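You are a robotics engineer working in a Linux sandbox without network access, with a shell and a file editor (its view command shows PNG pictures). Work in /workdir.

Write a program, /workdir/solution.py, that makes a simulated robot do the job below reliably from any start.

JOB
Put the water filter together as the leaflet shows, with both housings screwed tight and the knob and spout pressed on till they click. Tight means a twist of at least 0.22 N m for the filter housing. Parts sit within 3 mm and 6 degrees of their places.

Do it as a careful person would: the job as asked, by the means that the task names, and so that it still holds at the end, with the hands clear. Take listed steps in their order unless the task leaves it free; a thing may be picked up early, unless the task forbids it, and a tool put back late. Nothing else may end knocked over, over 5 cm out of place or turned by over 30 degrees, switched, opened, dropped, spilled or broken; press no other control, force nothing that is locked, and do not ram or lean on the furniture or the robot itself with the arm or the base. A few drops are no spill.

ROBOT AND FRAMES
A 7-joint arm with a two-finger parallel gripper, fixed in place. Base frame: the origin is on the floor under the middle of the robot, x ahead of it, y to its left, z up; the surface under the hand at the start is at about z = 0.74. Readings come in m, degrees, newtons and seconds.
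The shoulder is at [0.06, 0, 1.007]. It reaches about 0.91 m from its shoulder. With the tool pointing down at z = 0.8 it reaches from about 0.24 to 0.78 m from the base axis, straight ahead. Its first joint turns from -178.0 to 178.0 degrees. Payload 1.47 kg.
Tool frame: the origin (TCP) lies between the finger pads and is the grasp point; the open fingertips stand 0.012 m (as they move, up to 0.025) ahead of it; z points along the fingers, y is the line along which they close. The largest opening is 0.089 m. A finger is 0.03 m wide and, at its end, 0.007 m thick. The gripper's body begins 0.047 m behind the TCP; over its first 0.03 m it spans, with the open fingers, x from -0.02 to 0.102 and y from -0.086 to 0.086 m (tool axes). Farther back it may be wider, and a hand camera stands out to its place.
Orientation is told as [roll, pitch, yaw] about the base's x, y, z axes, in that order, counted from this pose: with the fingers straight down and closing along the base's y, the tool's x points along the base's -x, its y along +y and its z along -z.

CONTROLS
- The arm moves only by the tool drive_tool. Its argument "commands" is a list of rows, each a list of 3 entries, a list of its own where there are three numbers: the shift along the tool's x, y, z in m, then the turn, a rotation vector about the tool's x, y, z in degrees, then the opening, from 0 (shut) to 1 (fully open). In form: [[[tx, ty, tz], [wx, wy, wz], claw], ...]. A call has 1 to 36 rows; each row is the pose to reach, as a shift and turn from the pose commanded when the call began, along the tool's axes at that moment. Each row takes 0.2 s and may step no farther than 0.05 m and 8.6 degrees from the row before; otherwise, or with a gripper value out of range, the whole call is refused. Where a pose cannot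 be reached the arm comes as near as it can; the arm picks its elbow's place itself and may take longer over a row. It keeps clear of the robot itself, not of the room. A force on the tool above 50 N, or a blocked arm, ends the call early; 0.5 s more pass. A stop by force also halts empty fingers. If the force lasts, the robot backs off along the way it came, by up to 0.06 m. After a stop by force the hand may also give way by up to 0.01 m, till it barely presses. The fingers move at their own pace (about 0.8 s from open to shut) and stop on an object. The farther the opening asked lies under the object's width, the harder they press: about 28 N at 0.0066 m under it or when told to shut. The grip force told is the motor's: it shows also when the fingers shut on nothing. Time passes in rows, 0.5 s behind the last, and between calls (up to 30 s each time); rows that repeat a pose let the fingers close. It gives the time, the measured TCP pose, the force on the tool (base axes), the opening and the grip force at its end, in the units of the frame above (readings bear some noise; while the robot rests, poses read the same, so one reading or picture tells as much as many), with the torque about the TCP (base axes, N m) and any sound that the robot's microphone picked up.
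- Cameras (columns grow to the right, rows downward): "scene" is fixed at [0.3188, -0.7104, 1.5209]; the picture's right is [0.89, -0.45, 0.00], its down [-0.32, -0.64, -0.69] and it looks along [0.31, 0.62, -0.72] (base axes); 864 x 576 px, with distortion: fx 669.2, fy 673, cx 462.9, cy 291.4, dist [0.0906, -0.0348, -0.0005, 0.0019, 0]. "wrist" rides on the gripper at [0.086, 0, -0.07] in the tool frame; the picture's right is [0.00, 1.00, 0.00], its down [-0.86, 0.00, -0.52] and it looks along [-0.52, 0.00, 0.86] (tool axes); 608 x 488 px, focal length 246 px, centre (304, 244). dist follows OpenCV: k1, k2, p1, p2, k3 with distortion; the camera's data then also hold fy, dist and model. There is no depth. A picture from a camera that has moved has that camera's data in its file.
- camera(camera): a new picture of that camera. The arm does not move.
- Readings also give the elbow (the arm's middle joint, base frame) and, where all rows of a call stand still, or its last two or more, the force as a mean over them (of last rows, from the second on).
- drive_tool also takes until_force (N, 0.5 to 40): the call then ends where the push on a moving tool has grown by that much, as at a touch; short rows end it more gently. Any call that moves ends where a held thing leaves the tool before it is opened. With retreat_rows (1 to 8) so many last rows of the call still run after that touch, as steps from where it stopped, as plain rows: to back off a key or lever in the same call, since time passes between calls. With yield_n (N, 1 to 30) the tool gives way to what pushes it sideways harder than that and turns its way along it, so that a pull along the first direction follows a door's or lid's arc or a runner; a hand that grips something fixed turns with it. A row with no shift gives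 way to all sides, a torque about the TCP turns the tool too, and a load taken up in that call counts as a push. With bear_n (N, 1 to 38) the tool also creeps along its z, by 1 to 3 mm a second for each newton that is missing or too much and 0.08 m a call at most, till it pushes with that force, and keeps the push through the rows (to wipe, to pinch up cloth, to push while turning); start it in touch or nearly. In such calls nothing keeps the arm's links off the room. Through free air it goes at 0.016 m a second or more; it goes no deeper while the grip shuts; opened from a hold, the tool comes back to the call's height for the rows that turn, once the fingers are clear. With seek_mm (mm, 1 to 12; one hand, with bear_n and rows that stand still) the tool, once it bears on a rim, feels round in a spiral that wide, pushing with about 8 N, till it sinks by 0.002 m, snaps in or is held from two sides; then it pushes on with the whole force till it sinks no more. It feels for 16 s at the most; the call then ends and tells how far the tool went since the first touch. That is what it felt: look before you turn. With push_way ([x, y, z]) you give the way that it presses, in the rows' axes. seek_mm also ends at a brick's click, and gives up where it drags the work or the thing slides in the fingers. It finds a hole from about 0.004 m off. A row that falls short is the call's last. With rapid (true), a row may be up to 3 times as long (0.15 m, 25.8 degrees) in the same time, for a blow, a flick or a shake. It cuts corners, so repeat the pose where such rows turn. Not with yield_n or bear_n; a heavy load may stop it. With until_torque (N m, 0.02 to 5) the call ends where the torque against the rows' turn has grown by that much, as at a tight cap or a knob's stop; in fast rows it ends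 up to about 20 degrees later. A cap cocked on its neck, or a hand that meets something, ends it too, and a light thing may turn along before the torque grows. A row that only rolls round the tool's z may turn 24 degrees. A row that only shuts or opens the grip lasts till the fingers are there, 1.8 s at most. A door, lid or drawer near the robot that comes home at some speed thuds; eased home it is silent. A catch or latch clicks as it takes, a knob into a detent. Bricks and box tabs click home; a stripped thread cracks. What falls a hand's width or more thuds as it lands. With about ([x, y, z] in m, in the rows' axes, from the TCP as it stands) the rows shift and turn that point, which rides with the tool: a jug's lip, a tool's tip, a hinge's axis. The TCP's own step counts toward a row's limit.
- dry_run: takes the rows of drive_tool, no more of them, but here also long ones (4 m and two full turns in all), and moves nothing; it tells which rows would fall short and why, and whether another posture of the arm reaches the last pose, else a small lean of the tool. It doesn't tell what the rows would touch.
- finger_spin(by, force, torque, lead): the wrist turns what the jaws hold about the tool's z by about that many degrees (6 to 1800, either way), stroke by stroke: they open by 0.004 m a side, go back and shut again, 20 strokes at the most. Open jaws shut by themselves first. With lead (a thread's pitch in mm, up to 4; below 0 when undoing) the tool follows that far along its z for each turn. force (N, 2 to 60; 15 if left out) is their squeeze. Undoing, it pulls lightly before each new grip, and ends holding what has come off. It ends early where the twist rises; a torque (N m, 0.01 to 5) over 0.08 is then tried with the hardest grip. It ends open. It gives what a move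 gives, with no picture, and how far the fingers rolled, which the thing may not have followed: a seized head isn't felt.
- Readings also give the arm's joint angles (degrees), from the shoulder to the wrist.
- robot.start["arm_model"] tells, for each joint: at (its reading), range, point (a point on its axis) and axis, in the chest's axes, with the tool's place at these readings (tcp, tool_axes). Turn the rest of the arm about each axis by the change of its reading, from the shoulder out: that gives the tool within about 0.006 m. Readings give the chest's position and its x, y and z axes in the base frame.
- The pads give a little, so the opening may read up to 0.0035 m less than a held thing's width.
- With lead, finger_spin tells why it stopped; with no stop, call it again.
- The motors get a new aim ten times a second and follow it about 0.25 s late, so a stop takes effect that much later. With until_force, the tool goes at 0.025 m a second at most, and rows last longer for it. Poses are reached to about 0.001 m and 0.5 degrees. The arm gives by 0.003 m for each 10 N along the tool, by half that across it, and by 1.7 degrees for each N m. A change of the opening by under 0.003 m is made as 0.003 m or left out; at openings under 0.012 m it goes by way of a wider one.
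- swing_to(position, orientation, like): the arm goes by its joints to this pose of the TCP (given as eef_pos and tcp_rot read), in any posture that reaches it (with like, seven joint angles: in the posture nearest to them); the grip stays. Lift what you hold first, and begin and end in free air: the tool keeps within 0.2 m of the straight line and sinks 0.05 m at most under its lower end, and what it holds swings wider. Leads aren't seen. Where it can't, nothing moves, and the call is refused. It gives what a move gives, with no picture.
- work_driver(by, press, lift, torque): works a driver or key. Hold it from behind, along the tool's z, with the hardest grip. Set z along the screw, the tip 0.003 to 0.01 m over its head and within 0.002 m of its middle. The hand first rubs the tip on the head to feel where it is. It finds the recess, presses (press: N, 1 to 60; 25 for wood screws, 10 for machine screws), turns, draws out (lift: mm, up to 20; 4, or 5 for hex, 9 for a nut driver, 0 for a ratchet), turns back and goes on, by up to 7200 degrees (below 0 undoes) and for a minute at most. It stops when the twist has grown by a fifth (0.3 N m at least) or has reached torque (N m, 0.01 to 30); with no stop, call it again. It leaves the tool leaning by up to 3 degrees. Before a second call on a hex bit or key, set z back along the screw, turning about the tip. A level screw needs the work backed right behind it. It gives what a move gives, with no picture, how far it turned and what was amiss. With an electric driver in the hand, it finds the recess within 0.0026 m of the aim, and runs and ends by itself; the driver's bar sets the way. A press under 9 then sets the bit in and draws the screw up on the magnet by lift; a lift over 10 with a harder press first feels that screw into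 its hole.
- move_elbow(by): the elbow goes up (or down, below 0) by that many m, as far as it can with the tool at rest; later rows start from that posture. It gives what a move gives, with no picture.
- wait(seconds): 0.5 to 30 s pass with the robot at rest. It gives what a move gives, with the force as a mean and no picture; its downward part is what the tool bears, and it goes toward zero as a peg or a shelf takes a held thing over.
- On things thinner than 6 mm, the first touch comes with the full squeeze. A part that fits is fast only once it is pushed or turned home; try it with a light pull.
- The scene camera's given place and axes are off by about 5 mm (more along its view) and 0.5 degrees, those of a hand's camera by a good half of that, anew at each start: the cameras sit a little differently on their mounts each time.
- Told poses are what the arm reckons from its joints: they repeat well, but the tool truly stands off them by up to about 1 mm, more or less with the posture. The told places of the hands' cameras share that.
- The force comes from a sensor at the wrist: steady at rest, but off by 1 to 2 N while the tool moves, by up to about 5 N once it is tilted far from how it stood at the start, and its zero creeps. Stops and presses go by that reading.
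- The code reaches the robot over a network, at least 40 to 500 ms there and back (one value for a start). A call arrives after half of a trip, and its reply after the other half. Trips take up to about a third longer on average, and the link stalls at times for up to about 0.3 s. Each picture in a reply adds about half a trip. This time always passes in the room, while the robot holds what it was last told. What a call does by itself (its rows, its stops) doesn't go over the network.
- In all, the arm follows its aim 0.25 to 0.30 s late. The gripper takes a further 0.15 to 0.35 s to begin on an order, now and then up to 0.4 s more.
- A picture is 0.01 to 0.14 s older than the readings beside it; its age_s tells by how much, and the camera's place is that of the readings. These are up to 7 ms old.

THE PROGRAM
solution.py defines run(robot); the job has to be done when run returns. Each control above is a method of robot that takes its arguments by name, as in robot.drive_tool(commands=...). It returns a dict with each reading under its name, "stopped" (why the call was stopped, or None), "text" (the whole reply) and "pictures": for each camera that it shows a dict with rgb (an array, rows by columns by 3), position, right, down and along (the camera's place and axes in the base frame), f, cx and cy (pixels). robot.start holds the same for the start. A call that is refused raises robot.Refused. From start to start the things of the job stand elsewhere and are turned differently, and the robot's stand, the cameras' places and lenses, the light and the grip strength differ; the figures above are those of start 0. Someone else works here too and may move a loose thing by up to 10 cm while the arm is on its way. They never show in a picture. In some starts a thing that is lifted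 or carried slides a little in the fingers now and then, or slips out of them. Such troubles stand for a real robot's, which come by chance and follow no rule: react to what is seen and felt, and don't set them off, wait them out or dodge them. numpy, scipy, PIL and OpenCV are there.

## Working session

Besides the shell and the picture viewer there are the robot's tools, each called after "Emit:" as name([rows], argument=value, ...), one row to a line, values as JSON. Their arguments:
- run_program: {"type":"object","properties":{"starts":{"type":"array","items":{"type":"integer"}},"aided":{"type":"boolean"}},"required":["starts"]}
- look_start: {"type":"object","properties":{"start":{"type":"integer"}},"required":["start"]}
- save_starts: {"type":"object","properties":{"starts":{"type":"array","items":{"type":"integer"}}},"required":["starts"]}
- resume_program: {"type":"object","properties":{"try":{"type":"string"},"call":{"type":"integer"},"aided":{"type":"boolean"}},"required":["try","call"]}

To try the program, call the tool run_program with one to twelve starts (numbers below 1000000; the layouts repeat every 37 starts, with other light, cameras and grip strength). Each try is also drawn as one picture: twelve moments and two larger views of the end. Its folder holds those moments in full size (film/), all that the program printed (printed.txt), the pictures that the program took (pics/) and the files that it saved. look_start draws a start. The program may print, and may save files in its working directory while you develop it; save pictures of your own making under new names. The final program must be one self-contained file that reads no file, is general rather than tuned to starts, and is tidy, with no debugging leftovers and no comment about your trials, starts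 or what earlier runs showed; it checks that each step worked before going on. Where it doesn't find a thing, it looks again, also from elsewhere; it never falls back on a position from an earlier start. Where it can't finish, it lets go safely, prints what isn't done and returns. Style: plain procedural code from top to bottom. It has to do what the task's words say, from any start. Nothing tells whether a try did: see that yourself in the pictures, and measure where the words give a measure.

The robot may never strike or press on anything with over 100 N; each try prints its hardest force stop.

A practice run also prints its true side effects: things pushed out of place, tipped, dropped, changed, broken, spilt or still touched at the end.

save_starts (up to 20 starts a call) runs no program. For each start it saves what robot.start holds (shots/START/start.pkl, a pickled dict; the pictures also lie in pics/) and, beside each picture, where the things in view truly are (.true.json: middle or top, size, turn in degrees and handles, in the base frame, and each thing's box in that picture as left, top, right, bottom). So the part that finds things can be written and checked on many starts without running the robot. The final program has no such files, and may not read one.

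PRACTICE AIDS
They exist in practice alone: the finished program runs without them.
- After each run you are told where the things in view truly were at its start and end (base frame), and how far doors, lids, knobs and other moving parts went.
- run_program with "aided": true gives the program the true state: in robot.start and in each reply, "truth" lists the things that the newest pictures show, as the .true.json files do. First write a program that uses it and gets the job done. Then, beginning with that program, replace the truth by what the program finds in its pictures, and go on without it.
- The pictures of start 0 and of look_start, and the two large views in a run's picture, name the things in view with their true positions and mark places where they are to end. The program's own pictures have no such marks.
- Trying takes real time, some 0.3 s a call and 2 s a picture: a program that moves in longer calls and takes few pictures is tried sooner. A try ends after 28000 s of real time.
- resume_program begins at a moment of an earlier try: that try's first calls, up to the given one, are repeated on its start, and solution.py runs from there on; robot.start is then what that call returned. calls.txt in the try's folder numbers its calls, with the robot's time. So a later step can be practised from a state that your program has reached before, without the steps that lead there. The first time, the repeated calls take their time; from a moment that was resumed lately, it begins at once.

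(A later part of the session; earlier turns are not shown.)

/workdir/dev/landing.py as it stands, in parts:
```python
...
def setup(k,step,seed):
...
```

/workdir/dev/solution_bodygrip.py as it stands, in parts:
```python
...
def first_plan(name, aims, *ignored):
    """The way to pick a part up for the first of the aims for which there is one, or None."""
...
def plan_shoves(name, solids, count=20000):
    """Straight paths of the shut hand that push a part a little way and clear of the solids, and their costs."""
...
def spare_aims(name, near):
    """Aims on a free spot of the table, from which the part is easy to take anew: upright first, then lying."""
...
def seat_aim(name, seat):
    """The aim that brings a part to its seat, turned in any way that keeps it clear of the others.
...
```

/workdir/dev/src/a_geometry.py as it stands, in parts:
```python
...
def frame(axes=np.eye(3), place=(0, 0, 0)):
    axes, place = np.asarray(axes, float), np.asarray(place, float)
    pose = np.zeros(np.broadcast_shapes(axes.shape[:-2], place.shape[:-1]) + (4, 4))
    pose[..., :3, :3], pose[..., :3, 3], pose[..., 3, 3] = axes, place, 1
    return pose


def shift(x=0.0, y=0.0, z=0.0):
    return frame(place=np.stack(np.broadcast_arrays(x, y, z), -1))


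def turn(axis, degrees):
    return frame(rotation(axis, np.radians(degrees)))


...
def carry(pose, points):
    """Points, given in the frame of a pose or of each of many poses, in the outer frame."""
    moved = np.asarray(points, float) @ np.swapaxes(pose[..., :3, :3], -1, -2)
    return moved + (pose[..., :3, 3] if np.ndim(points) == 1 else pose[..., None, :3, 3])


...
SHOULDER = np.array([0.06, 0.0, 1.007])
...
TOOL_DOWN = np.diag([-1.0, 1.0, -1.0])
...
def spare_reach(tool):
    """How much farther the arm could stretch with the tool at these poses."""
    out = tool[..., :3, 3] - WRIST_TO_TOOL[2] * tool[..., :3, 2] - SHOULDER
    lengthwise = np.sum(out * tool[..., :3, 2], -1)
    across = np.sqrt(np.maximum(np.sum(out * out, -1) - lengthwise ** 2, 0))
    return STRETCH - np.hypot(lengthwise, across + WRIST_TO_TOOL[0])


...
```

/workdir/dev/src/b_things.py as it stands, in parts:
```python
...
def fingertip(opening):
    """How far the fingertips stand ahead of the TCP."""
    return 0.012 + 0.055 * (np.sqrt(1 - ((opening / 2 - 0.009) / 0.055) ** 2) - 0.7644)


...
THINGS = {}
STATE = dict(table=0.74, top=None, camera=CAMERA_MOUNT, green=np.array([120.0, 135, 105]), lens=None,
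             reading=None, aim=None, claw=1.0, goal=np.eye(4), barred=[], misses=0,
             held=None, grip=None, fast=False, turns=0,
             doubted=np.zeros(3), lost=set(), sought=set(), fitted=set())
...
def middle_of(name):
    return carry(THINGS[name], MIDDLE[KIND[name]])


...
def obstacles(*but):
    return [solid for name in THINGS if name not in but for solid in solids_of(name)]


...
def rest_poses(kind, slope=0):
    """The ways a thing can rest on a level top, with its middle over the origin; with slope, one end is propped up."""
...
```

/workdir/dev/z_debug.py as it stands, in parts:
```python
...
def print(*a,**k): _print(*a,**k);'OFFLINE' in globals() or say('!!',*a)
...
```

```bash
cd /workdir; cat dev/src/f_survey.py; cat dev/lib.py dev/mk.py dev/build.sh dev/z_debug.py
```

```text
# ---------------------------------------------------------------- keeping track of the things

TWINS = ("ring", "housing")
SWEEPS = [((-48, -16, 16, 48), 0.565), ((-64, -32, 0, 32, 64), 0.64), ((-57, -22, 22, 57), 0.535)]


def overlap(name, pose, depth=0.004, but=()):
    """The share of a thing that would, at this pose, be that deep inside other things."""
    solids = [solid for solid in obstacles(name, *but, *STATE["lost"]) if solid["colour"] not in (None, "metal")]
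    return (distance(solids, carry(pose, BALLS[KIND[name]][:, :3])) < -depth).mean()


def rate_sighting(name, pose, met, score):
    """The merit of a pose that was measured for a thing, or zero where the pictures don't bear it out.

    Of two alike, the one at the noted place is meant; a spout that was put into its socket is likely still there.
    """
    kind, merit, noted = KIND[name], met + 0.5 * score, THINGS.get(name, np.eye(4))
    if kind != "spout":
        sure = met > 0.35 and met + score > 0.45 or met > 0.2 and score > 0.3
        stays = kind in TWINS and gap_between(pose, noted, MIDDLE[kind])[0] < 40
        return (merit + 0.4 * stays) * (sure and overlap(name, pose) < 0.15)
    merit -= min(2 * overlap(name, pose, 0, ["base"]), 0.2)
    if in_socket(pose) and in_socket(noted):
        return (merit + 0.25 + 0.1 * (gap_between(pose, noted)[1] < 20)) * (met > 0.24)
    sure = met > 0.35 and (met + score > 0.45 or in_socket(pose) or gap_between(pose, noted)[0] < 8)
    return merit * (sure and overlap(name, pose, 0.001) < 0.1)


def locate(name, views, around=(0.45, 0.0), radius=1.1, hints=()):
    """Searches the pictures for a thing and notes its pose; tells whether it was found.

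    A thing that is not found counts as lost, but its last pose is still avoided.
    """
    found = [(pose, score) for pose, score in search(name, views, around, radius) if overlap(name, pose) < 0.15]
    if name not in STATE["lost"]:
        found = [(pose, score) for pose, score in found[:3] if score > found[0][1] - 0.25]
    votes = [evidence(name, view) for view in views]
    best, sighted = 0.0, None
    for guess in [*hints, *(pose for pose, score in found if score > 0.15)]:
        pose, met = measure(name, views, guess)
        merit = rate_sighting(name, pose, met, agreement(name, views, votes, pose)[0])
        if merit > best:
            best, sighted = merit, pose
    if sighted is None:
        STATE["lost"].add(name)
        return False
    THINGS[name] = sighted
    STATE["lost"].discard(name)
    return True


def keep_track(views, *but):
    """Corrects the poses of the loose things that the pictures show, and notices those that are gone."""
    for name in [name for name in THINGS if name not in {"base", *but} | STATE["fitted"] | STATE["lost"]]:
        showing = [view for view in views if share_shown(name, view["tool"][None], view["opening"])[0] > 0.7]
        if showing:
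            score, shown = agreement(name, showing, [evidence(name, view, 1) for view in showing], THINGS[name])
            pose, met = measure(name, showing, THINGS[name])
            if shown > 0.4 and score + met < 0.25:
                locate(name, views, middle_of(name), 0.15)
            elif len(showing) > 1 and met > 0.55:
                THINGS[name] = pose


def missing():
    held = STATE["held"][:1] if STATE["held"] else ()
    return [name for name in KIND if name in STATE["lost"] or name not in THINGS and name not in held]


def find_missing(robot, wanted):
    """Looks over the whole table for all that has gone missing, and from elsewhere too for the wanted thing."""
    for azimuths, outward in SWEEPS:
        if wanted in missing() or set(missing()) - STATE["sought"]:
            views = overview(robot, np.add(azimuths, RANDOM.uniform(-6, 6)), outward)
            keep_track(views)
            for name in missing():
                locate(name, views)
        STATE["sought"] = set(missing())
    if wanted not in THINGS:
        raise Setback(f"the {wanted} is nowhere to be seen")


def settle_knob(views):
    """Notes the knob with its foot at the end that has the hole; tells whether the pictures show which that is."""
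    ways, vote = [THINGS["knob"], THINGS["knob"] @ end_over_end("knob")], 0.0
    spokes = rotation(Z, np.arange(12) * np.pi / 6) @ [1, 0, 0]
    for view in views:
        for sign, pose in zip((1, -1), ways):
            facing = unit(pose[:3, 3] - (view["tool"] @ STATE["camera"])[:3, 3]) @ pose[:3, 2]
            middle, rim = (sample(view["image"][..., 1], project(view, carry(pose, spokes * np.array(radii)[:, None])))
                           for radii in ([0.001, 0.003] * 6, [0.009] * 12))
            if facing > 0.25:
                vote += sign * facing * np.sign(0.6 * np.percentile(rim, 25) - middle.min())
    THINGS["knob"] = ways[int(vote < 0)]
    return abs(vote) > 0.3


def inspect(robot, name, hints=()):
    """Measures a thing from close by, and searches for it where it is not at its noted place."""
    jaws(robot, FULL_OPENING)
    for attempt in range(4):
        if attempt != 1 or name not in THINGS:
            find_missing(robot, name)
        expected = middle_of(name)
        away = (0.13 + 0.8 * SIZE[KIND[name]]) * (1.5 if name in STATE["lost"] else 1)
        views = close_views(robot, name, expected, away, 2 + (attempt > 0), slant=36 if attempt else 22)
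        found = views and locate(name, views, expected, 0.15 if attempt < 3 else 0.3, [THINGS[name], *hints])
        keep_track(views, name)
        if found and norm(middle_of(name) - expected) < 0.04 and (name != "knob" or settle_knob(views)):
            return
    raise Setback(f"the {name} could not be measured")


def calibrate(robot):
    """Measures the base from many sides, which also gives how the camera sits and how high the table is."""
    views, results = [], []
    for along_base, away in ((0.04, 0.17), (-0.07, 0.15)):
        views += close_views(robot, "base", carry(THINGS["base"], (0, along_base, 0.03)), away, 4, varied=True)
    if len(views) < 4:
        raise Setback("no way to look at the base")
    for flip in (0, 180):
        STATE["camera"] = CAMERA_MOUNT
        pose, met = fit("base", views, THINGS["base"] @ turn(Z, flip), (15, 15, 5, 0.05, 0.05, 5), calibrate=True,
                        windows=(24, 16, 10, 6, 4, 3, 2, 2, 2))
        results.append((met, pose, STATE["camera"]))
    met, THINGS["base"], STATE["camera"] = max(results, key=lambda result: result[0])
    if met < 0.5:
        STATE["camera"] = CAMERA_MOUNT
        raise Setback("the base could not be measured")
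    STATE["table"] = THINGS["base"][2, 3]
    return views


def survey(robot, azimuths, outward):
    """Finds the table, the base and everything around it."""
    THINGS.clear()
    STATE["lost"] = set()
    views = overview(robot, azimuths, outward)
    STATE["top"] = find_table(views)
    for name in KIND:
        for pose, score in search(name, views)[:1]:
            if score > 0.1:
                THINGS[name] = pose
    if "base" not in THINGS:
        raise Setback("the base is nowhere to be seen")
    close = calibrate(robot)
    for name in KIND:
        if name != "base" and not locate(name, views):
            locate(name, views + close)
    keep_track(views + close)


import sys,glob,os
OFFLINE=True
for _f in sorted(glob.glob('/workdir/dev/src/[a-y]_*.py'))+['/workdir/dev/z_debug.py']: exec(compile(open(_f).read(),_f,'exec'))
def tool_of(r): return frame(Rotation.from_euler('xyz',r['tcp_rot'],degrees=True).as_matrix()@TOOL_DOWN,r['eef_pos'])
def load_log(run):
    L=pickle.load(open(f'/workdir/runs/{run}/log.pkl','rb'))
    F=sorted((f for f in glob.glob(f'/workdir/runs/{run}/pics/*_wrist.png') if '/000_' not in f),key=lambda f:int(os.path.basename(f).split('_')[0]))
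    for l,f in zip(L,F[-len(L):]): l['file']=f;l['n']=int(os.path.basename(f).split('_')[0])
    for l in L: l['ctx']=l.get('ctx') or ('',)
    return L
def rgb_of(l): return cv2.imread(l['file'])[...,::-1].copy()
def view_of(l):
    rgb=rgb_of(l);return dict(make_view(dict(l['pic'],rgb=rgb),tool_of(l['r']),max(0,l['r']['width'])),rgb=rgb)
def restore(l):
    THINGS.clear();THINGS.update({k:v.copy() for k,v in l['things'].items()});STATE.update(l['state']);STATE['lost']=set(STATE['lost']);STATE['reading']=l['r'];DBG['truth']=l['truth']
def at_call(L,c): return min(L,key=lambda l:abs(l['call']-c))
def overlay(view,name,pose,size=300,half=None):
    cam=view['tool']@STATE['camera'];so=place(SHAPES[KIND[name]],pose);P,_=edges_of(so,cam[:3,3]);P=P[~hidden(so+view['hand']+obstacles(name),cam[:3,3],P)]
    uv=project(view,P) if len(P) else project(view,pose[None,:3,3]);uc=np.clip(uv,0,[608,488]);c=(uc.min(0)+uc.max(0))/2;h=half or min(304,max(np.ptp(uc,axis=0).max()/2+10,25));s=size/2/h
    a=cv2.warpAffine(view['rgb'],np.array([[s,0,size/2-s*c[0]],[0,s,size/2-s*c[1]]]),(size,size),flags=cv2.INTER_CUBIC)
    for u in (uv-c)*s+size/2: cv2.circle(a,tuple(np.rint(u*16).clip(-1e6,1e6).astype(int).tolist()),14,(255,0,255),-1,cv2.LINE_AA,4)
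    return a
def sheet(ims,cols=6,f='/tmp/a.png'):
    ims=list(ims)
    while len(ims)%cols and len(ims)>cols: ims.append(ims[0]*0)
    cv2.imwrite(f,np.vstack([np.hstack(ims[i:i+cols]) for i in range(0,len(ims),cols)])[...,::-1])
"""python3 dev/mk.py RUN CALL body.py : solution.py that restores the state of a camera call and runs test(robot)"""
import sys,pickle,base64,os
run,call,body=sys.argv[1],int(sys.argv[2]),sys.argv[3]
L=pickle.load(open(f'/workdir/runs/{run}/log.pkl','rb'));l=min(L,key=lambda l:abs(l['call']-call));print('resume at call',l['call'],l['ctx'])
blob=base64.b64encode(pickle.dumps(dict(things=l['things'],state=l['state'],r=l['r'],call=l['call']))).decode()
open('/tmp/extra.py','w').write(open(body).read()+f'''
def _run(robot):
    import base64
    l=pickle.loads(base64.b64decode("{blob}"));THINGS.update(l['things']);STATE.update({{k:v for k,v in l['state'].items() if k in STATE}})
    STATE['fast']=STATE['fast'] is True;STATE['reading']=l['r'];DBG['calls']=l['call'];rest(robot)
    try: test(robot)
    finally: _print(''.join(TR))
''')
os.system('bash /workdir/dev/build.sh /tmp/extra.py')
cd /workdir; cat dev/src/[a-y]_*.py dev/z_debug.py $1 > solution.py; python3 -c "import solution" && echo built


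# ======================================================= DEBUG (not part of the final program)
import pickle,time,types,traceback,functools
np.set_printoptions(precision=4,suppress=True,linewidth=220)
LOG=[];DBG=dict(calls=0,truth=None,cache={})
def snapshot(): return dict(things={k:v.copy() for k,v in THINGS.items()},state={k:(set(v) if isinstance(v,set) else v) for k,v in STATE.items() if k!='reading'})
TR=[];_print=print
def say(*a): TR.append(f"[{DBG['calls']}] "+' '.join(map(str,a))+'\n');'OFFLINE' in globals() and _print(*a)
def print(*a,**k): _print(*a,**k);'OFFLINE' in globals() or say('!!',*a)
def spy(robot):
    ns=types.SimpleNamespace(start=robot.start,Refused=robot.Refused)
    def wrapf(n):
        def f(**kw):
            try: r=getattr(robot,n)(**kw)
            except robot.Refused as e: say('    REFUSED',n,str(e)[:60],np.round(STATE['reading']['joint angles']),np.round(kw.get('like',0)));raise
            DBG['calls']+=1
            if n=='camera':
                DBG['truth']=r.get('truth')
                LOG.append(dict(pic={k:v for k,v in r['pictures'][kw['camera']].items() if k!='rgb'},truth=r.get('truth'),r={k:v for k,v in STATE['reading'].items() if k not in('pictures','text')},call=DBG['calls'],ctx=DBG.get('ctx'),**snapshot()))
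            else:
                ex={k:v for k,v in r.items() if k in('heard','fingers rolled','the tool went since the first touch') or k.startswith('out of')}
                if (r['stopped'] or ex): say(f"    {n} {(r['stopped'] or '')[:70].replace('the force on the tool changed by as much as','dF')} {str(ex)[:150] if ex else ''} z={r['eef_pos'][2]} F={r['force']} w={r['width']}")
            return r
        return f
    for n in('swing_to','drive_tool','wait','camera','finger_spin','dry_run'): setattr(ns,n,wrapf(n))
    return ns
CENTRE=dict(spout=(0.0213,0,0.0785),housing=(0,0,0.067),knob=(0,0,0.011))
def true_error(name,pose):
    k=KIND[name].split()[0];T=DBG['truth'] or []
    m=carry(pose,CENTRE.get(k,MIDDLE[KIND[name]]))
    c=[(np.array(t['centre'])-m,t) for t in T if k in t['name']]
    if not c: return ''
    d,t=min(c,key=lambda x:norm(x[0]));return f"err {np.round(-d*1e3,1)} true tilt {t['tilt']} yaw {t['yaw']}"
def describe(name,pose): return f"{name} at {carry(pose,MIDDLE[KIND[name]])} tilt {angle_between(pose[:3,2],UP):.1f} {true_error(name,pose)}"
def off_seat(name, seat):
    offset = (carry(THINGS[name], MIDDLE[KIND[name]] * UP) - carry(seat, MIDDLE[KIND[name]] * UP)) / MM
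    return norm(offset[:2]), offset[2], angle_between(THINGS[name][:3, 2], seat[:3, 2])
def dump(): pickle.dump(LOG,open('log.pkl','wb'))
def trace(fn,after=None,before=None,ctx=False):
    g=globals()[fn]
    def f(*a,**k):
        t0=time.process_time();old=DBG.get('ctx')
        if ctx: DBG['ctx']=(fn,)+tuple(x for x in a if isinstance(x,str))
        b=before(*a,**k) if before else None
        try: r=g(*a,**k)
        finally: DBG['ctx']=old
        if after: after(r,b,time.process_time()-t0,*a,**k)
        return r
    globals()[fn]=f
def tinfo(T): return f"tilt {angle_between(T[:3,2],-UP):.0f} yz {T[2,1]:.2f} xz {T[2,0]:.2f} spare {spare_reach(T):.3f}"
def instrument():
    def a_fit(r,b,t,*a,**k): DBG['met']=r[1];DBG.setdefault('fits',[]).append(r)
    trace('fit',a_fit)
    trace('survey',lambda r,b,t,*a:say(f'survey {t:.0f}s missing',missing(),'base',THINGS['base'][:3,3],round(heading(THINGS['base'][:3,0]),1)),ctx=True)
    trace('inspect',lambda r,b,t,robot,n,*a:say(f'inspect {t:.0f}s',describe(n,THINGS[n])),ctx=True)
    trace('find_missing',None,lambda robot,n:n in missing() and say('find_missing',n,missing()),ctx=True)
    def a_track(r,b,t,*a):
        for n,p in b.items():
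            if n in STATE['lost']: say('  track: lost',n)
            elif norm(middle_of(n)-p)>0.008: say('  track: moved',np.round(norm(middle_of(n)-p)*1e3),describe(n,THINGS[n]))
    trace('keep_track',a_track,lambda *a:{n:middle_of(n) for n in THINGS if n not in STATE['lost']})
    trace('plan_pick',lambda r,b,t,n,aim,*a:say(f"plan {n} seat={aim['leeway']<9} {t:.0f}s",r and f"cost {r['cost']:.2f} w {r['width']:.3f}/{r['opening']:.3f} lean {angle_between(r['grip'][:3,2],-UP):.0f} tcp {r['grip'][:3,3]*1e3} "+tinfo(r['tool'])))
    trace('pick',lambda r,b,t,robot,n,p:say(f"picked met {DBG['met']:.2f} w {opening_now()} dz {(STATE['held'][1]@p['grip'])[2,3]*1e3:.1f}"),ctx=True)
    def a_hold(r,b,t,robot):
        n,h=STATE['held'];m=DBG['fits'][0][1];P=max(DBG['fits'][1:],key=lambda f:f[1])[0];sc=[1e3,1e3,1e3,57.3,57.3,57.3]
        say(f"hold met {m:.2f}/{max(f[1] for f in DBG['fits']):.2f} w {opening_now()} d",np.round(difference(inv(tool_now())@P,b,np.zeros(3))*sc,1),'TAKEN '+str(np.round(difference(h,b,np.zeros(3))*sc,1)) if h is not b and KIND[n]!='ring' else '',true_error(n,tool_now()@h))
    trace('check_hold',a_hold,lambda robot:(DBG.pop('fits',0),STATE['held'][1])[1],ctx=True)
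    trace('plan_place',lambda r,b,t,aims:say(f"place seat={r[0]['leeway']<9} {t:.0f}s",tinfo(r[1]@inv(STATE['held'][1]))))
    trace('lower',lambda r,b,t,robot,aim,tool:say('lowered',r,np.round((tool_now()[:3,3]-tool[:3,3])*1e3+[0,0,aim['sink']*1e3],1),'F',STATE['reading']['force']))
    trace('push',lambda r,b,t,robot,force,*a:DBG.setdefault('push',[]).append((round(norm(force)),np.round(r.get('mean force',r['force'])).tolist())))
    trace('press',lambda r,b,t,*a:say('press',STATE['fast'],DBG.pop('push',[])[-4:]))
    trace('is_at',lambda r,b,t,n,seat,lim:off_seat(n,seat)[0]<30 and lim is HOME and say('  is_at',r,np.round(off_seat(n,seat),1),round(wrap(heading(THINGS[n][:3,0])-heading(seat[:3,0])),1) if n=='spout' else ''))
    def b_swing(robot,q,*a):
        if STATE['held'] and not a: say('  corrective swing',np.round(np.degrees(joints_now()-q)))
    trace('swing',None,b_swing)
    trace('shove',lambda r,b,t,*a:say('shoved'),lambda robot,n:say('shove',n))
    trace('hemmed_in',lambda r,b,t,*a:r and say('hemmed',r,f'{t:.0f}s'))
    trace('do_step',lambda r,b,t,robot,k,*a:say('=====',k,r,f"t={STATE['reading']['time_s']:.0f}"))
if 'OFFLINE' not in globals():
    instrument();_run=run
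    def run(robot):
        try: _run(spy(robot))
        except Exception: traceback.print_exc(file=__import__('sys').stdout)
        finally:
            dump();print('cpu',round(time.process_time()),'pics',len(LOG));open('trace.txt','w').write(''.join(TR))
```

```bash
cd /workdir; ls runs/075_start219/film; ls runs/075_start219/pics | wc -l; grep -n "def spare_reach" -A14 dev/src/*.py; grep -n "def hand_balls" -A32 dev/src/*.py | cut -d- -f3-; grep -n "def postures" -A36 dev/src/a_geometry.py; grep -n '"housing"\|housing=' dev/src/b_things.py; grep -n "def rest_poses" -A22 dev/src/*.py | cut -d- -f3-; cat dev/landing.py
```

```text
00_0s.png
01_43s.png
02_110s.png
03_162s.png
04_225s.png
05_313s.png
06_488s.png
07_675s.png
08_885s.png
09_1038s.png
10_1282s.png
11_1473s.png
272
dev/src/a_geometry.py:127:def spare_reach(tool):
dev/src/a_geometry.py-128-    """How much farther the arm could stretch with the tool at these poses."""
dev/src/a_geometry.py-129-    out = tool[..., :3, 3] - WRIST_TO_TOOL[2] * tool[..., :3, 2] - SHOULDER
dev/src/a_geometry.py-130-    lengthwise = np.sum(out * tool[..., :3, 2], -1)
dev/src/a_geometry.py-131-    across = np.sqrt(np.maximum(np.sum(out * out, -1) - lengthwise ** 2, 0))
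dev/src/a_geometry.py-132-    return STRETCH - np.hypot(lengthwise, across + WRIST_TO_TOOL[0])
dev/src/a_geometry.py-133-
dev/src/a_geometry.py-134-
dev/src/a_geometry.py-135-def postures(tool):
dev/src/a_geometry.py-136-    """All joint angles that reach a tool pose, for every second degree of the last joint."""
dev/src/a_geometry.py-137-    q7 = np.radians(np.arange(-168, 169, 2.0))
dev/src/a_geometry.py-138-    hand = tool[:3, :3] @ rotation(Z, -q7 - np.pi)
dev/src/a_geometry.py-139-    wrist = tool[:3, 3] - hand @ WRIST_TO_TOOL - SHOULDER
dev/src/a_geometry.py-140-    reach, a, b = norm(wrist, axis=-1), norm(UPPER_ARM), norm(FOREARM)
dev/src/a_geometry.py-141-    q4 = np.arccos(np.clip((reach ** 2 - a * a - b * b) / (2 * a * b), -1, 1))
dev/src/b_things.py:89:def hand_balls(opening):
    corners = [(x, side * (opening / 2 + y), fingertip(opening), 0)
               for x in (-0.015, 0.015) for y in (0, 0.007) for side in (1, -1)]
    return np.vstack([balls(hand_shape(opening) + BACK_OF_HAND, 0.018, 0.011), corners])


def distance(solids, points, limit=0.06):
    """The signed distance from each point to the nearest solid, at most limit."""
    flat = np.asarray(points, np.float32).reshape(-1, 3)
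    nearest = np.full(len(flat), limit, np.float32)
    x, y, z = np.ascontiguousarray(flat.T)
    for solid in solids:
        axes, middle, half = solid["pose"][:3, :3], solid["pose"][:3, 3], solid["half"]
        low, high = middle - np.abs(axes) @ half - limit, middle + np.abs(axes) @ half + limit
        near = np.flatnonzero((z < high[2]) & (x > low[0]) & (x < high[0]) & (y > low[1]) & (y < high[1]))
        if len(near):
            a, b, c = np.abs(axes.T @ (flat[near] - middle).T)
            if solid["bore"] is None:
                gaps = np.array([a - half[0], b - half[1], c - half[2]])
            else:
                radial = np.hypot(a, b)
                gaps = np.array([np.maximum(radial - half[0], (solid["bore"] or -1) - radial), c - half[2]])
            signed = norm(np.maximum(gaps, 0), axis=0) + np.minimum(gaps.max(0), 0)
            nearest[near] = np.minimum(nearest[near], signed)
    return nearest.reshape(np.shape(points)[:-1])


# ---------------------------------------------------------------- what is known of the table

KIND = {"leaflet": "leaflet", "base": "base", "rack": "rack", "block": "block",
        "first housing": "housing", "second housing": "housing", "knob": "knob",
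        "first ring": "ring", "second ring": "ring", "black cartridge": "black cartridge",
        "white cartridge": "white cartridge", "spout": "spout"}
135:def postures(tool):
136-    """All joint angles that reach a tool pose, for every second degree of the last joint."""
137-    q7 = np.radians(np.arange(-168, 169, 2.0))
138-    hand = tool[:3, :3] @ rotation(Z, -q7 - np.pi)
139-    wrist = tool[:3, 3] - hand @ WRIST_TO_TOOL - SHOULDER
140-    reach, a, b = norm(wrist, axis=-1), norm(UPPER_ARM), norm(FOREARM)
141-    q4 = np.arccos(np.clip((reach ** 2 - a * a - b * b) / (2 * a * b), -1, 1))
142-    q4 += np.arctan2(UPPER_ARM[0], UPPER_ARM[2]) - np.arctan2(FOREARM[0], FOREARM[2])
143-    in_forearm = rotation(Y, -q4) @ UPPER_ARM + FOREARM
144-    in_hand = np.einsum("nji,nj->ni", hand, wrist)
145-    sine = -in_hand[:, 1] / in_forearm[:, 0]
146-    possible = (reach < STRETCH) & (np.abs(sine) < 1)
147-    first = np.arcsin(np.clip(sine, -1, 1))
148-    found = []
149-    for q5 in (first, np.pi - first):
150-        q6 = np.arctan2(in_forearm[:, 0] * np.cos(q5), in_forearm[:, 2]) - np.arctan2(in_hand[:, 0], in_hand[:, 2])
151-        upper = hand @ rotation(Y, -q6) @ rotation(Z, -q5) @ rotation(Y, -q4)
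152-        q1, q3 = np.arctan2(upper[:, 1, 2], upper[:, 0, 2]), np.arctan2(upper[:, 2, 1], -upper[:, 2, 0])
153-        q2 = np.arccos(np.clip(upper[:, 2, 2], -1, 1))
154-        for shoulder in ((q1, q2, q3), (q1 + np.pi, -q2, q3 + np.pi)):
155-            q = (np.stack(shoulder + (q4, q5, q6, q7), -1) + np.pi) % (2 * np.pi) - np.pi
156-            found.append(q[possible & ((q > JOINT_RANGE[:, 0]) & (q < JOINT_RANGE[:, 1])).all(1)])
157-    return np.concatenate(found)
158-
159-
160-def compliance(joints):
161-    """How far the tool gives way (shift, turn) under a force and a torque at the TCP."""
162-    tool = arm_chain(joints)[2]
163-    moved = arm_chain(joints + 1e-6 * np.eye(7))[2]
164-    jacobian = np.array([difference(pose, tool, tool[:3, 3]) for pose in moved]).T / 1e-6
165-    give = jacobian @ np.diag(1 / JOINT_STIFFNESS) @ jacobian.T
166-    give[:3, :3] += tool[:3, :3] @ np.diag([0.15 * MM, 0.15 * MM, 0.3 * MM]) @ tool[:3, :3].T
167-    give[3:, 3:] += 0.02 * np.eye(3)
168-    return give
169-
170-
34:    "housing": [post(0, 0, 0, 14, 28, "deep blue", bore=22.5), post(0, 0, 14, 110, 27, "blue", bore=22.5),
119:        "first housing": "housing", "second housing": "housing", "knob": "knob",
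177:    if kind in ("white cartridge", "black cartridge", "housing", "knob"):
dev/src/b_things.py:174:def rest_poses(kind, slope=0):
    """The ways a thing can rest on a level top, with its middle over the origin; with slope, one end is propped up."""
    tips = [] if slope else [np.eye(4)]
    if kind in ("white cartridge", "black cartridge", "housing", "knob"):
        tips.append(turn(X, 90 - slope))
    if kind == "spout":
        tips = [turn(X, 93.6 - slope), turn(X, 93.6 - slope) @ turn(Z, 180)]
    poses, spheres = [], balls([solid for solid in SHAPES[kind] if solid["colour"]], 0.002, 0.005)
    for tip in tips:
        x, y, _ = carry(tip, MIDDLE[kind])
        poses.append(shift(-x, -y, (spheres[:, 3] - carry(tip, spheres[:, :3])[:, 2]).max()) @ tip)
    return poses


# offline: can the planner get a part back from a random landing spot near the base?
exec(open('/workdir/dev/lib.py').read())
logs={}
for f in sorted(glob.glob('/workdir/runs/0[345]*/log.pkl')):
    if os.path.getsize(f)>2e5: logs[int(f.split('start')[1].split('/')[0])%37]=f
say=lambda *a:None
ORDER=['first ring','second ring','white cartridge','black cartridge','first housing','second housing','knob','spout']
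def setup(k,step,seed):
    rng=np.random.default_rng(seed)
    L=pickle.load(open(logs[k],'rb'));l=next(l for l in L if (l.get('ctx') or ('',))[0]=='inspect');restore(l)
    STATE.update(held=None,barred=[],lost=set(),fitted=set(),misses=0)
    for n,s in list(zip(ORDER,STEPS))[:step]: THINGS[n]=seat_pose(*s[2:]);STATE['fitted'].add(n)
    name=ORDER[step];kind=KIND[name]
    STATE['reading']=dict(l['r'],width=0.0889);STATE['reading']['joint angles']=np.degrees(easy_posture(joints_now()))
    for _ in range(1000):
        p=THINGS['base'][:3,3]+np.r_[rng.normal(0,0.12,2),0]
        pose=shift(*p)@turn(Z,rng.uniform(0,360))@rest_poses(kind)[-1 if kind!='knob' else rng.integers(2)]
        pts=carry(pose,BALLS[kind][:,:3])
        if (distance(obstacles(name),pts)-BALLS[kind][:,3]).min()>0.0005 and on_table(p)>0.03 and norm(p-SHOULDER)<0.9: break
    THINGS[name]=pose
    return name,seat_pose(*STEPS[step][2:])
def fake_shove(name):
    paths,costs=plan_shoves(name,obstacles(name))
    if not len(paths): paths,costs=plan_shoves(name,obstacles(*loose()))
    if not len(paths): return 'n'
    room=np.minimum(clearance(hand_balls(0),paths[:,0],obstacles(name,'base')),clearance(hand_balls(0),paths,obstacles(name,'base',*loose())).min(1))
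    costs=np.where(room>0.002,costs+awkwardness(paths).mean(1)+ramp(-room,-0.015,0),np.inf)
    w=STATE['reading']['width'];STATE['reading']['width']=0
    try:
        for path in paths[np.argsort(costs)[:np.isfinite(costs).sum()]]:
            j=posture_for([path[0]@shift(z=-HOVER),*path[::4],path[-1]],obstacles())
            if j is not None and find_route(j):
                way=unit((path[-1]-path[0])[:3,3]);s=np.arange(0,0.075,0.002)
                hit=clearance(hand_balls(0),frame(place=s[:,None]*way)@path[0],solids_of(name))<0
                THINGS[name]=shift(*way*(0.075-s[np.argmax(hit)]))@THINGS[name]
                return 's'
    finally: STATE['reading']['width']=w
    return 'N'
def fake_aside(names):
    for n in names:
        aims=spare_aims(n,middle_of(n));plan=None if pinned(n) else first_plan(n,aims)
        if plan: THINGS[n]=shift(z=-0.008)@aims[0]['poses'][0];return True
    return False
def trial(k,step,seed):
    name,seat=setup(k,step,seed);p0=middle_of(name);out=''
    for _ in range(12):
        aims=[seat_aim(name,seat)]+spare_aims(name,carry(THINGS['base'],(-0.2,0,0)))
        plan=first_plan(name,aims)
        if plan: out+='c' if plan['width']==0.006 else 'P';break
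        if fake_aside(in_the_way(name,aims)): out+='a'
        else: out+=fake_shove(name)
        if out.endswith(('nn','NN')): break
    return name,p0,out
if __name__=='__main__' and len(sys.argv)>1:
    steps=list(map(int,sys.argv[1].split(',')));ks=sorted(logs)
    for seed in range(int(sys.argv[2]),int(sys.argv[3])):
        k=ks[seed%len(ks)];step=steps[seed//len(ks)%len(steps)];t=time.time()
        name,p0,out=trial(k,step,seed)
        _print(k,step,seed,name,np.round(carry(inv(THINGS['base']),p0)[:2]*1e3),'r %.2f'%norm((p0-SHOULDER)[:2]),out,'OK' if out[-1] in 'Pc' else 'FAIL','%.0fs'%(time.time()-t),flush=True)
```

```bash
cd /workdir; python3 - <<'E'
import cv2,glob,os,numpy as np
for run,lo,hi in (('075_start219',0,9999),):
    F=sorted(glob.glob(f'runs/{run}/pics/*_wrist.png'),key=lambda f:int(os.path.basename(f).split('_')[0]))
    print(len(F),[os.path.basename(f) for f in F[:3]+F[-3:]])
E
awk '$4=="camera"{n++; printf "%d:%s@%s ", n,$1,$2}' runs/075_start219/calls.txt | fold -w 220
```

```text
135 ['000_wrist.png', '004_wrist.png', '007_wrist.png', '806_wrist.png', '811_wrist.png', '818_wrist.png']
1:3@5.3 2:6@9.5 3:9@12.9 4:12@17.1 5:16@32.1 6:20@39.3 7:25@48.2 8:30@58.7 9:34@65.1 10:38@72.9 11:44@84.2 12:48@90.8 13:53@115.4 14:57@120.6 15:62@128.7 16:70@143.0 17:72@144.9 18:77@154.0 19:86@170.8 20:90@176.2 21:96@
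186.1 22:100@191.2 23:105@200.5 24:113@214.3 25:115@216.1 26:119@223.4 27:130@245.8 28:133@249.2 29:136@253.4 30:139@256.8 31:143@266.2 32:148@274.0 33:165@303.9 34:168@308.0 35:171@311.4 36:174@314.9 37:178@323.6 38:183
@332.7 39:199@360.2 40:203@366.7 41:208@375.4 42:213@382.2 43:217@392.6 44:223@403.8 45:227@411.6 46:237@430.1 47:242@437.5 48:248@447.3 49:253@454.7 50:258@468.3 51:264@480.1 52:269@489.2 53:279@508.2 54:284@515.4 55:29
0@524.6 56:294@530.3 57:299@543.9 58:305@555.7 59:314@573.1 60:317@576.6 61:320@580.8 62:323@584.2 63:327@596.1 64:330@600.3 65:338@615.7 66:343@622.6 67:350@635.9 68:356@646.7 69:363@658.4 70:375@685.3 71:380@691.9 72:3
95@807.0 73:398@811.0 74:404@820.8 75:407@825.4 76:415@841.7 77:419@847.9 78:427@864.3 79:431@871.0 80:439@887.3 81:443@893.1 82:451@909.7 83:455@916.5 84:464@934.5 85:469@942.1 86:477@958.7 87:481@964.1 88:489@980.3 89:
493@986.8 90:502@1005.2 91:505@1009.8 92:513@1026.1 93:517@1031.9 94:525@1048.5 95:529@1054.0 96:536@1068.5 97:540@1074.0 98:548@1089.8 99:552@1096.2 100:560@1112.9 101:563@1116.2 102:570@1129.8 103:574@1134.7 104:582@11
51.5 105:586@1157.4 106:594@1173.8 107:598@1179.8 108:606@1197.2 109:609@1201.2 110:616@1214.5 111:620@1221.0 112:629@1239.6 113:634@1246.5 114:642@1263.0 115:646@1269.1 116:654@1284.8 117:658@1290.6 118:665@1305.0 119:6
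69@1310.6 120:677@1326.7 121:681@1332.3 122:689@1348.1 123:692@1352.1 124:699@1366.7 125:702@1370.5 126:710@1386.5 127:714@1393.1 128:722@1410.0 129:726@1414.7 130:735@1432.4 131:740@1439.1 132:747@1452.0 133:752@1458.7 
134:759@1472.8 
```

```bash
cd /workdir; python3 - <<'E'
import cv2,glob,os,numpy as np
F=sorted(glob.glob('runs/075_start219/pics/*_wrist.png'),key=lambda f:int(os.path.basename(f).split('_')[0]))
ims=[]
for i in (54,55,56,57,58,59,60,61,62,73,74,75):
    a=cv2.resize(cv2.imread(F[i]),(400,321));cv2.putText(a,str(i),(5,25),0,0.8,(0,0,255),2);ims.append(a)
cv2.imwrite('/tmp/a.png',np.vstack([np.hstack(ims[i:i+4]) for i in range(0,12,4)]))
E
```

```text
(no output)
```

View /tmp/a.png

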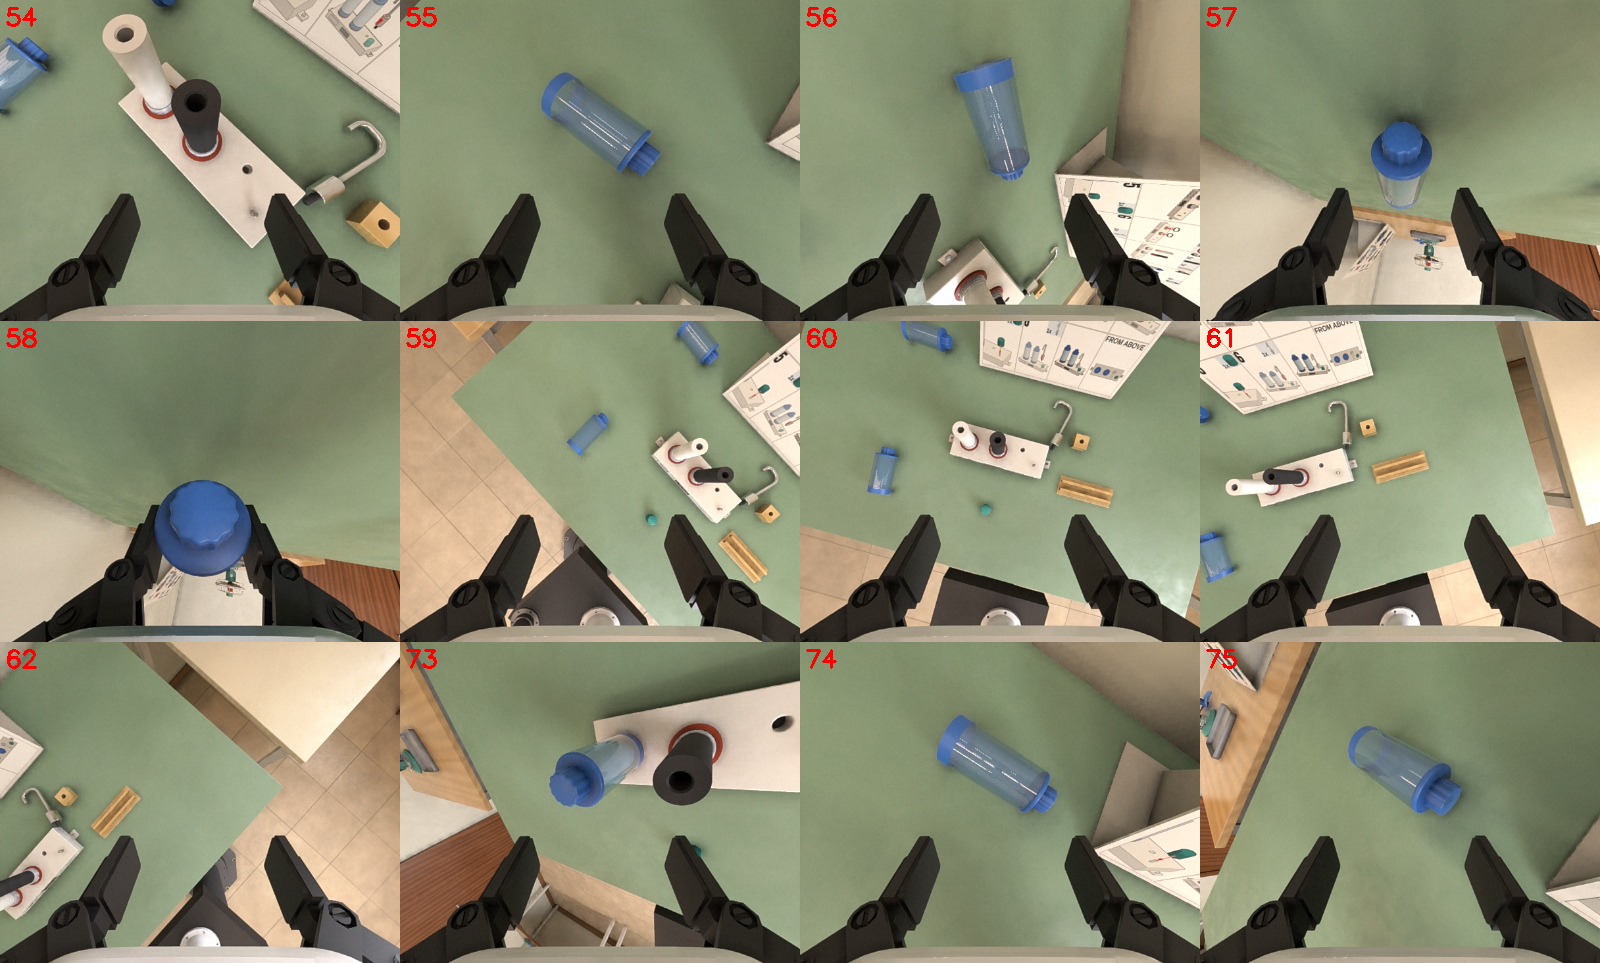

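```bash
cd /workdir; sed -n 95,126p dev/src/a_geometry.py; sed -n 25,88p dev/src/b_things.py; cat > /tmp/far.py <<'E'
sys_argv=None
import sys;sys.argv=sys.argv[:1]
exec(open('/workdir/dev/landing.py').read())
name,seat=setup(34,5,0)
def put(x,y,yaw):
    THINGS[name]=shift(x,y,STATE['table'])@turn(Z,yaw)@rest_poses('housing')[-1]
put(0.861,0.442,-3)
_print(THINGS[name][:3,2],middle_of(name),STATE['table'])
for z in (0.76,0.77,0.8):
  for lean in (0,20,40,55,70,80,90):
    r=np.arange(0.6,1.1,0.001)
    T=frame(place=np.c_[r+SHOULDER[0],0*r,0*r+z])@turn(Y,-lean)@frame(TOOL_DOWN)@shift(z=-fingertip(0))
    ok=spare_reach(T)>0.004
    _print(z,lean,r[ok].max().round(3),end=' | ')
  _print()
aims=[seat_aim(name,seat)]+spare_aims(name,carry(THINGS['base'],(-0.2,0,0)))
_print(first_plan(name,aims))
p,c=plan_shoves(name,obstacles(name));_print(len(p))
E
python3 /tmp/far.py
```

```text
def along(direction, place=(0, 0, 0)):
    """A pose whose z lies along direction and whose x is level."""
    z = unit(np.asarray(direction, float))
    x = unit(np.cross(UP, z)) if abs(z[2]) < 0.9999 else np.array([1.0, 0, 0])
    return frame(np.c_[x, np.cross(z, x), z], place)


# ---------------------------------------------------------------- the arm

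SHOULDER = np.array([0.06, 0.0, 1.007])
UPPER_ARM = np.array([0.0525, 0.0, 0.293])
FOREARM = np.array([-0.0775, 0.0, 0.3425])
WRIST_TO_TOOL = np.array([-0.076, 0.0, 0.2468])
# The part of each joint's range that is used: it keeps the elbow up and the arm in front of its stand.
JOINT_RANGE = np.radians([[-110, 110], [-45, 79], [-92, 92], [3, 153], [-169, 169], [-89, 172], [-169, 169]])
STRETCH = 0.647
JOINT_STIFFNESS = np.array([1500, 1500, 1000, 1000, 1000, 800, 800.0])
TOOL_DOWN = np.diag([-1.0, 1.0, -1.0])


def arm_chain(joints):
    """The elbow, the wrist and the tool pose for joint angles in radians."""
    q = np.moveaxis(joints, -1, 0)
    axes = rotation(Z, q[0]) @ rotation(Y, q[1]) @ rotation(Z, q[2])
    elbow = SHOULDER + axes @ UPPER_ARM
    axes = axes @ rotation(Y, q[3])
    wrist = elbow + axes @ FOREARM
    axes = axes @ rotation(Z, q[4]) @ rotation(Y, q[5])
    return elbow, wrist, frame(axes @ rotation(Z, q[6] + np.pi), wrist + axes @ WRIST_TO_TOOL)


             post(*SPOUT_HOLE, 27.3, 27.6, 6.6, "hole"), post(*STEM, 28, 42, 3, "metal"),
             box((0, 0, 2), (24, 320, 4), None)],
    "leaflet": [box((75, 0, 129), (297, 420, 3), "paper", turn(Y, -60)), box((95, 0, 2), (185, 420, 4), None)],
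    "rack": [box((0, 0, 1.5), (59, 170, 3), "wood"),
             box((13, 0, 7.5), (7.5, 130, 9), "wood"), box((-13, 0, 7.5), (7.5, 130, 9), "wood")],
    "block": [box((0, 0, 12), (40, 40, 24), "wood")],
    "ring": [post(0, 0, 0, 4, 28, "red", bore=22.35)],
    "white cartridge": [post(0, 0, 0, 95, 19, "white", bore=7.5)],
    "black cartridge": [post(0, 0, 0, 95, 19, "black", bore=7.5)],
    "housing": [post(0, 0, 0, 14, 28, "deep blue", bore=22.5), post(0, 0, 14, 110, 27, "blue", bore=22.5),
                post(0, 0, 110, 114, 28, "deep blue"), post(0, 0, 114, 134, 16.2, "deep blue")],
    "knob": [post(0, 0, 0, 20, 14.9, "teal")],
    "spout": [post(0, 0, 0, 15.5, 5.8, "black"), post(0, 0, 15.5, 50, 13.3, "metal")]
             + [rod(a, b, 4.2, "metal") for a, b in zip(HOOK, HOOK[1:])],
}
CAMERA_MOUNT = frame(np.c_[[0, 1, 0], [-0.8557, 0, -0.5174], [-0.5174, 0, 0.8557]], (0.086, 0, -0.07))
FULL_OPENING = 0.0889
BACK_OF_HAND = [box((0, 0, -113), (72, 100, 74), None), box((-45, 0, -95), (26, 34, 36), None),
                box((93, 0, -80), (32, 28, 32), None), rod((37, 0, -118), (88, 0, -85), 8, None),
                post(0, 0, -200, -150, 42, None), box((0, 0, -170), (36, 130, 36), None)]


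def fingertip(opening):
    """How far the fingertips stand ahead of the TCP."""
    return 0.012 + 0.055 * (np.sqrt(1 - ((opening / 2 - 0.009) / 0.055) ** 2) - 0.7644)


def hand_shape(opening):
    inner, tip = opening / MM / 2, fingertip(opening) / MM
    swung = np.arcsin((FULL_OPENING / MM / 2 - 9) / 55) - np.arcsin((inner - 9) / 55)
    knuckle = np.array([0, 35, -91]) + rotation(X, swung) @ [0, 42, 23]
    solids = [box((0, 0, -62), (50, 96, 30), None)]
    for side in (1, -1):
        solids += [box((0, side * (inner + 3.5), tip - 20), (30, 7, 40), None),
                   box((0, side * (inner + 9.5), tip - 24), (16, 6.5, 34), None),
                   box((0, side * (inner + 11), tip - 47), (27, 19, 15), None),
                   rod((0, side * (inner + 16), tip - 50), knuckle * [1, side, 1], 10, None),
                   rod((0, side * 35, -91), knuckle * [1, side, 1], 10, None),
                   rod((0, side * (inner + 9), tip - 50), (0, side * 20, -62), 11, None)]
    return solids


def place(solids, pose):
    return [dict(solid, pose=pose @ solid["pose"]) for solid in solids]


def balls(solids, grain, spacing):
    """Spheres that line the solids from within, as rows of x, y, z and radius."""
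    rows = []
    for solid in solids:
        half, bore = solid["half"], solid["bore"]
        radius = min(half.min(), grain, (half[0] - bore) / 2 if bore else 1)
        pitch = max(2 * radius, spacing)
        steps = [np.linspace(radius - h, h - radius, int(np.ceil(2 * (h - radius) / pitch - 1e-6)) + 1) for h in half]
        if bore is None:
            points = np.stack(np.meshgrid(*steps), -1).reshape(-1, 3)
        else:
            count = max(int(np.ceil(2 * np.pi * (half[0] - radius) / pitch)), 1)
            circle = rotation(Z, np.arange(count) * 2 * np.pi / count) @ [half[0] - radius, 0, 0]
            points = (circle[:, None] + steps[2][:, None] * UP).reshape(-1, 3)
        rows.append(np.c_[carry(solid["pose"], points), np.full(len(points), radius)])
    return np.vstack(rows)


[-0.0523 -0.9986  0.    ] [0.861  0.442  0.7675] 0.7395596456942032
0.76 0 0.718 | 0.76 20 0.806 | 0.76 40 0.869 | 0.76 55 0.889 | 0.76 70 0.882 | 0.76 80 0.884 | 0.76 90 0.89 | 
0.77 0 0.718 | 0.77 20 0.807 | 0.77 40 0.87 | 0.77 55 0.892 | 0.77 70 0.886 | 0.77 80 0.886 | 0.77 90 0.893 | 
0.8 0 0.715 | 0.8 20 0.806 | 0.8 40 0.873 | 0.8 55 0.898 | 0.8 70 0.896 | 0.8 80 0.891 | 0.8 90 0.9 | 
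None
2
```

```bash
cd /workdir; awk '$4=="camera"{n++; if ($2>1250) printf "%d:%s@%d ", n,$1,$2}' runs/075_start223/calls.txt | fold -w 220 | head -30; python3 - <<'E'
import cv2,glob,os,numpy as np
F=sorted(glob.glob('runs/075_start223/pics/*_wrist.png'),key=lambda f:int(os.path.basename(f).split('_')[0]))
print(len(F))
ims=[]
idx=list(range(126,150))
for i in idx:
    a=cv2.resize(cv2.imread(F[i]),(304,244));cv2.putText(a,str(i),(5,25),0,0.8,(0,0,255),2);ims.append(a)
cv2.imwrite('/tmp/a.png',np.vstack([np.hstack(ims[i:i+6]) for i in range(0,24,6)]))
E
```

```text
95:545@1276 96:548@1280 97:551@1284 98:554@1288 99:558@1301 100:561@1305 101:566@1321 102:572@1333 103:576@1343 104:587@1366 105:592@1374 106:599@1390 107:605@1403 108:610@1416 109:667@1518 110:670@1523 111:673@1527 112:
676@1532 113:680@1543 114:685@1552 115:690@1563 116:693@1568 117:697@1574 118:700@1585 119:703@1590 120:706@1594 121:709@1599 122:713@1610 123:716@1615 124:720@1622 125:723@1630 126:726@1635 127:729@1640 128:732@1645 129
:735@1652 130:738@1657 131:741@1662 132:744@1666 133:747@1671 134:750@1681 135:755@1690 136:761@1702 137:767@1716 138:770@1721 139:773@1726 140:776@1730 141:780@1740 142:785@1748 143:789@1758 144:792@1763 145:796@1769 14
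6:803@1789 147:808@1797 148:814@1812 149:825@1834 150:830@1842 151:835@1852 152:838@1857 153:842@1864 154:845@1874 155:848@1878 156:851@1883 157:854@1887 158:858@1898 159:862@1904 160:867@1913 161:871@1923 162:874@1928 1
63:877@1932 164:880@1937 165:884@1949 166:887@1955 167:893@1965 168:900@1981 169:903@1986 170:906@1990 171:909@1994 172:913@2005 173:916@2010 174:919@2016 175:922@2021 176:927@2028 177:931@2040 178:934@2045 179:937@2049 
180:940@2054 181:943@2063 182:946@2068 183:950@2074 184:954@2084 185:957@2089 186:960@2093 187:963@2097 188:967@2106 189:970@2112 190:974@2118 191:980@2130 192:983@2134 193:986@2139 194:989@2143 195:993@2153 196:998@2163
 197:1003@2174 198:1006@2179 199:1010@2187 200:1013@2197 201:1016@2202 202:1019@2206 203:1022@2210 204:1026@2221 205:1031@2231 206:1037@2241 207:1041@2252 208:1044@2256 209:1047@2260 210:1050@2265 211:1054@2275 212:1057@
2280 213:1062@2289 214:1067@2300 215:1070@2305 216:1073@2310 217:1076@2314 218:1079@2322 219:1083@2329 220:1087@2338 221:1091@2344 222:1095@2351 223:1099@2363 224:1102@2367 225:1105@2372 226:1108@2376 227:1112@2387 228:1
115@2393 229:1120@2402 230:1124@2412 231:1127@2416 232:1130@2421 233:1133@2425 234:1137@2435 235:1142@2445 236:1147@2454 237:1152@2465 238:1155@2469 239:1158@2474 240:1161@2478 241:1165@2489 242:1169@2496 243:1173@2505 2
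44:1176@2509 245:1180@2516 246:1183@2527 247:1186@2532 248:1189@2536 249:1192@2541 250:1196@2552 251:1201@2562 252:1204@2567 253:1208@2578 254:1211@2583 255:1214@2587 256:1217@2592 257:1221@2604 258:1225@2611 259:1231@26
22 260:1238@2636 261:1241@2641 262:1244@2645 263:1247@2650 264:1251@2661 265:1256@2670 266:1260@2679 267:1263@2683 268:1267@2689 269:1270@2699 270:1273@2704 271:1276@2708 272:1279@2713 273:1284@2725 274:1287@2729 275:129
2@2738 276:1296@2748 277:1299@2753 278:1302@2757 279:1305@2761 280:1310@2773 281:1314@2781 282:1318@2788 283:1324@2802 284:1327@2806 285:1330@2810 286:1333@2815 287:1337@2826 288:1341@2834 289:1345@2843 290:1348@2848 291
:1352@2854 292:1355@2865 293:1358@2870 294:1361@2874 295:1364@2879 296:1368@2890 297:1371@2895 298:1376@2904 299:1379@2912 300:1382@2916 301:1385@2920 302:1388@2925 303:1392@2936 304:1396@2944 305:1399@2950 306:1405@2964
 307:1408@2969 308:1411@2973 309:1414@2978 310:1418@2989 311:1423@2997 312:1428@3009 313:1432@3016 314:1436@3022 315:1440@3036 316:1446@3048 317:1449@3052 318:1526@3196 319:1531@3204 320:1545@3235 321:1550@3244 322:1572@
3291 323:1577@3299 324:1581@3308 325
```

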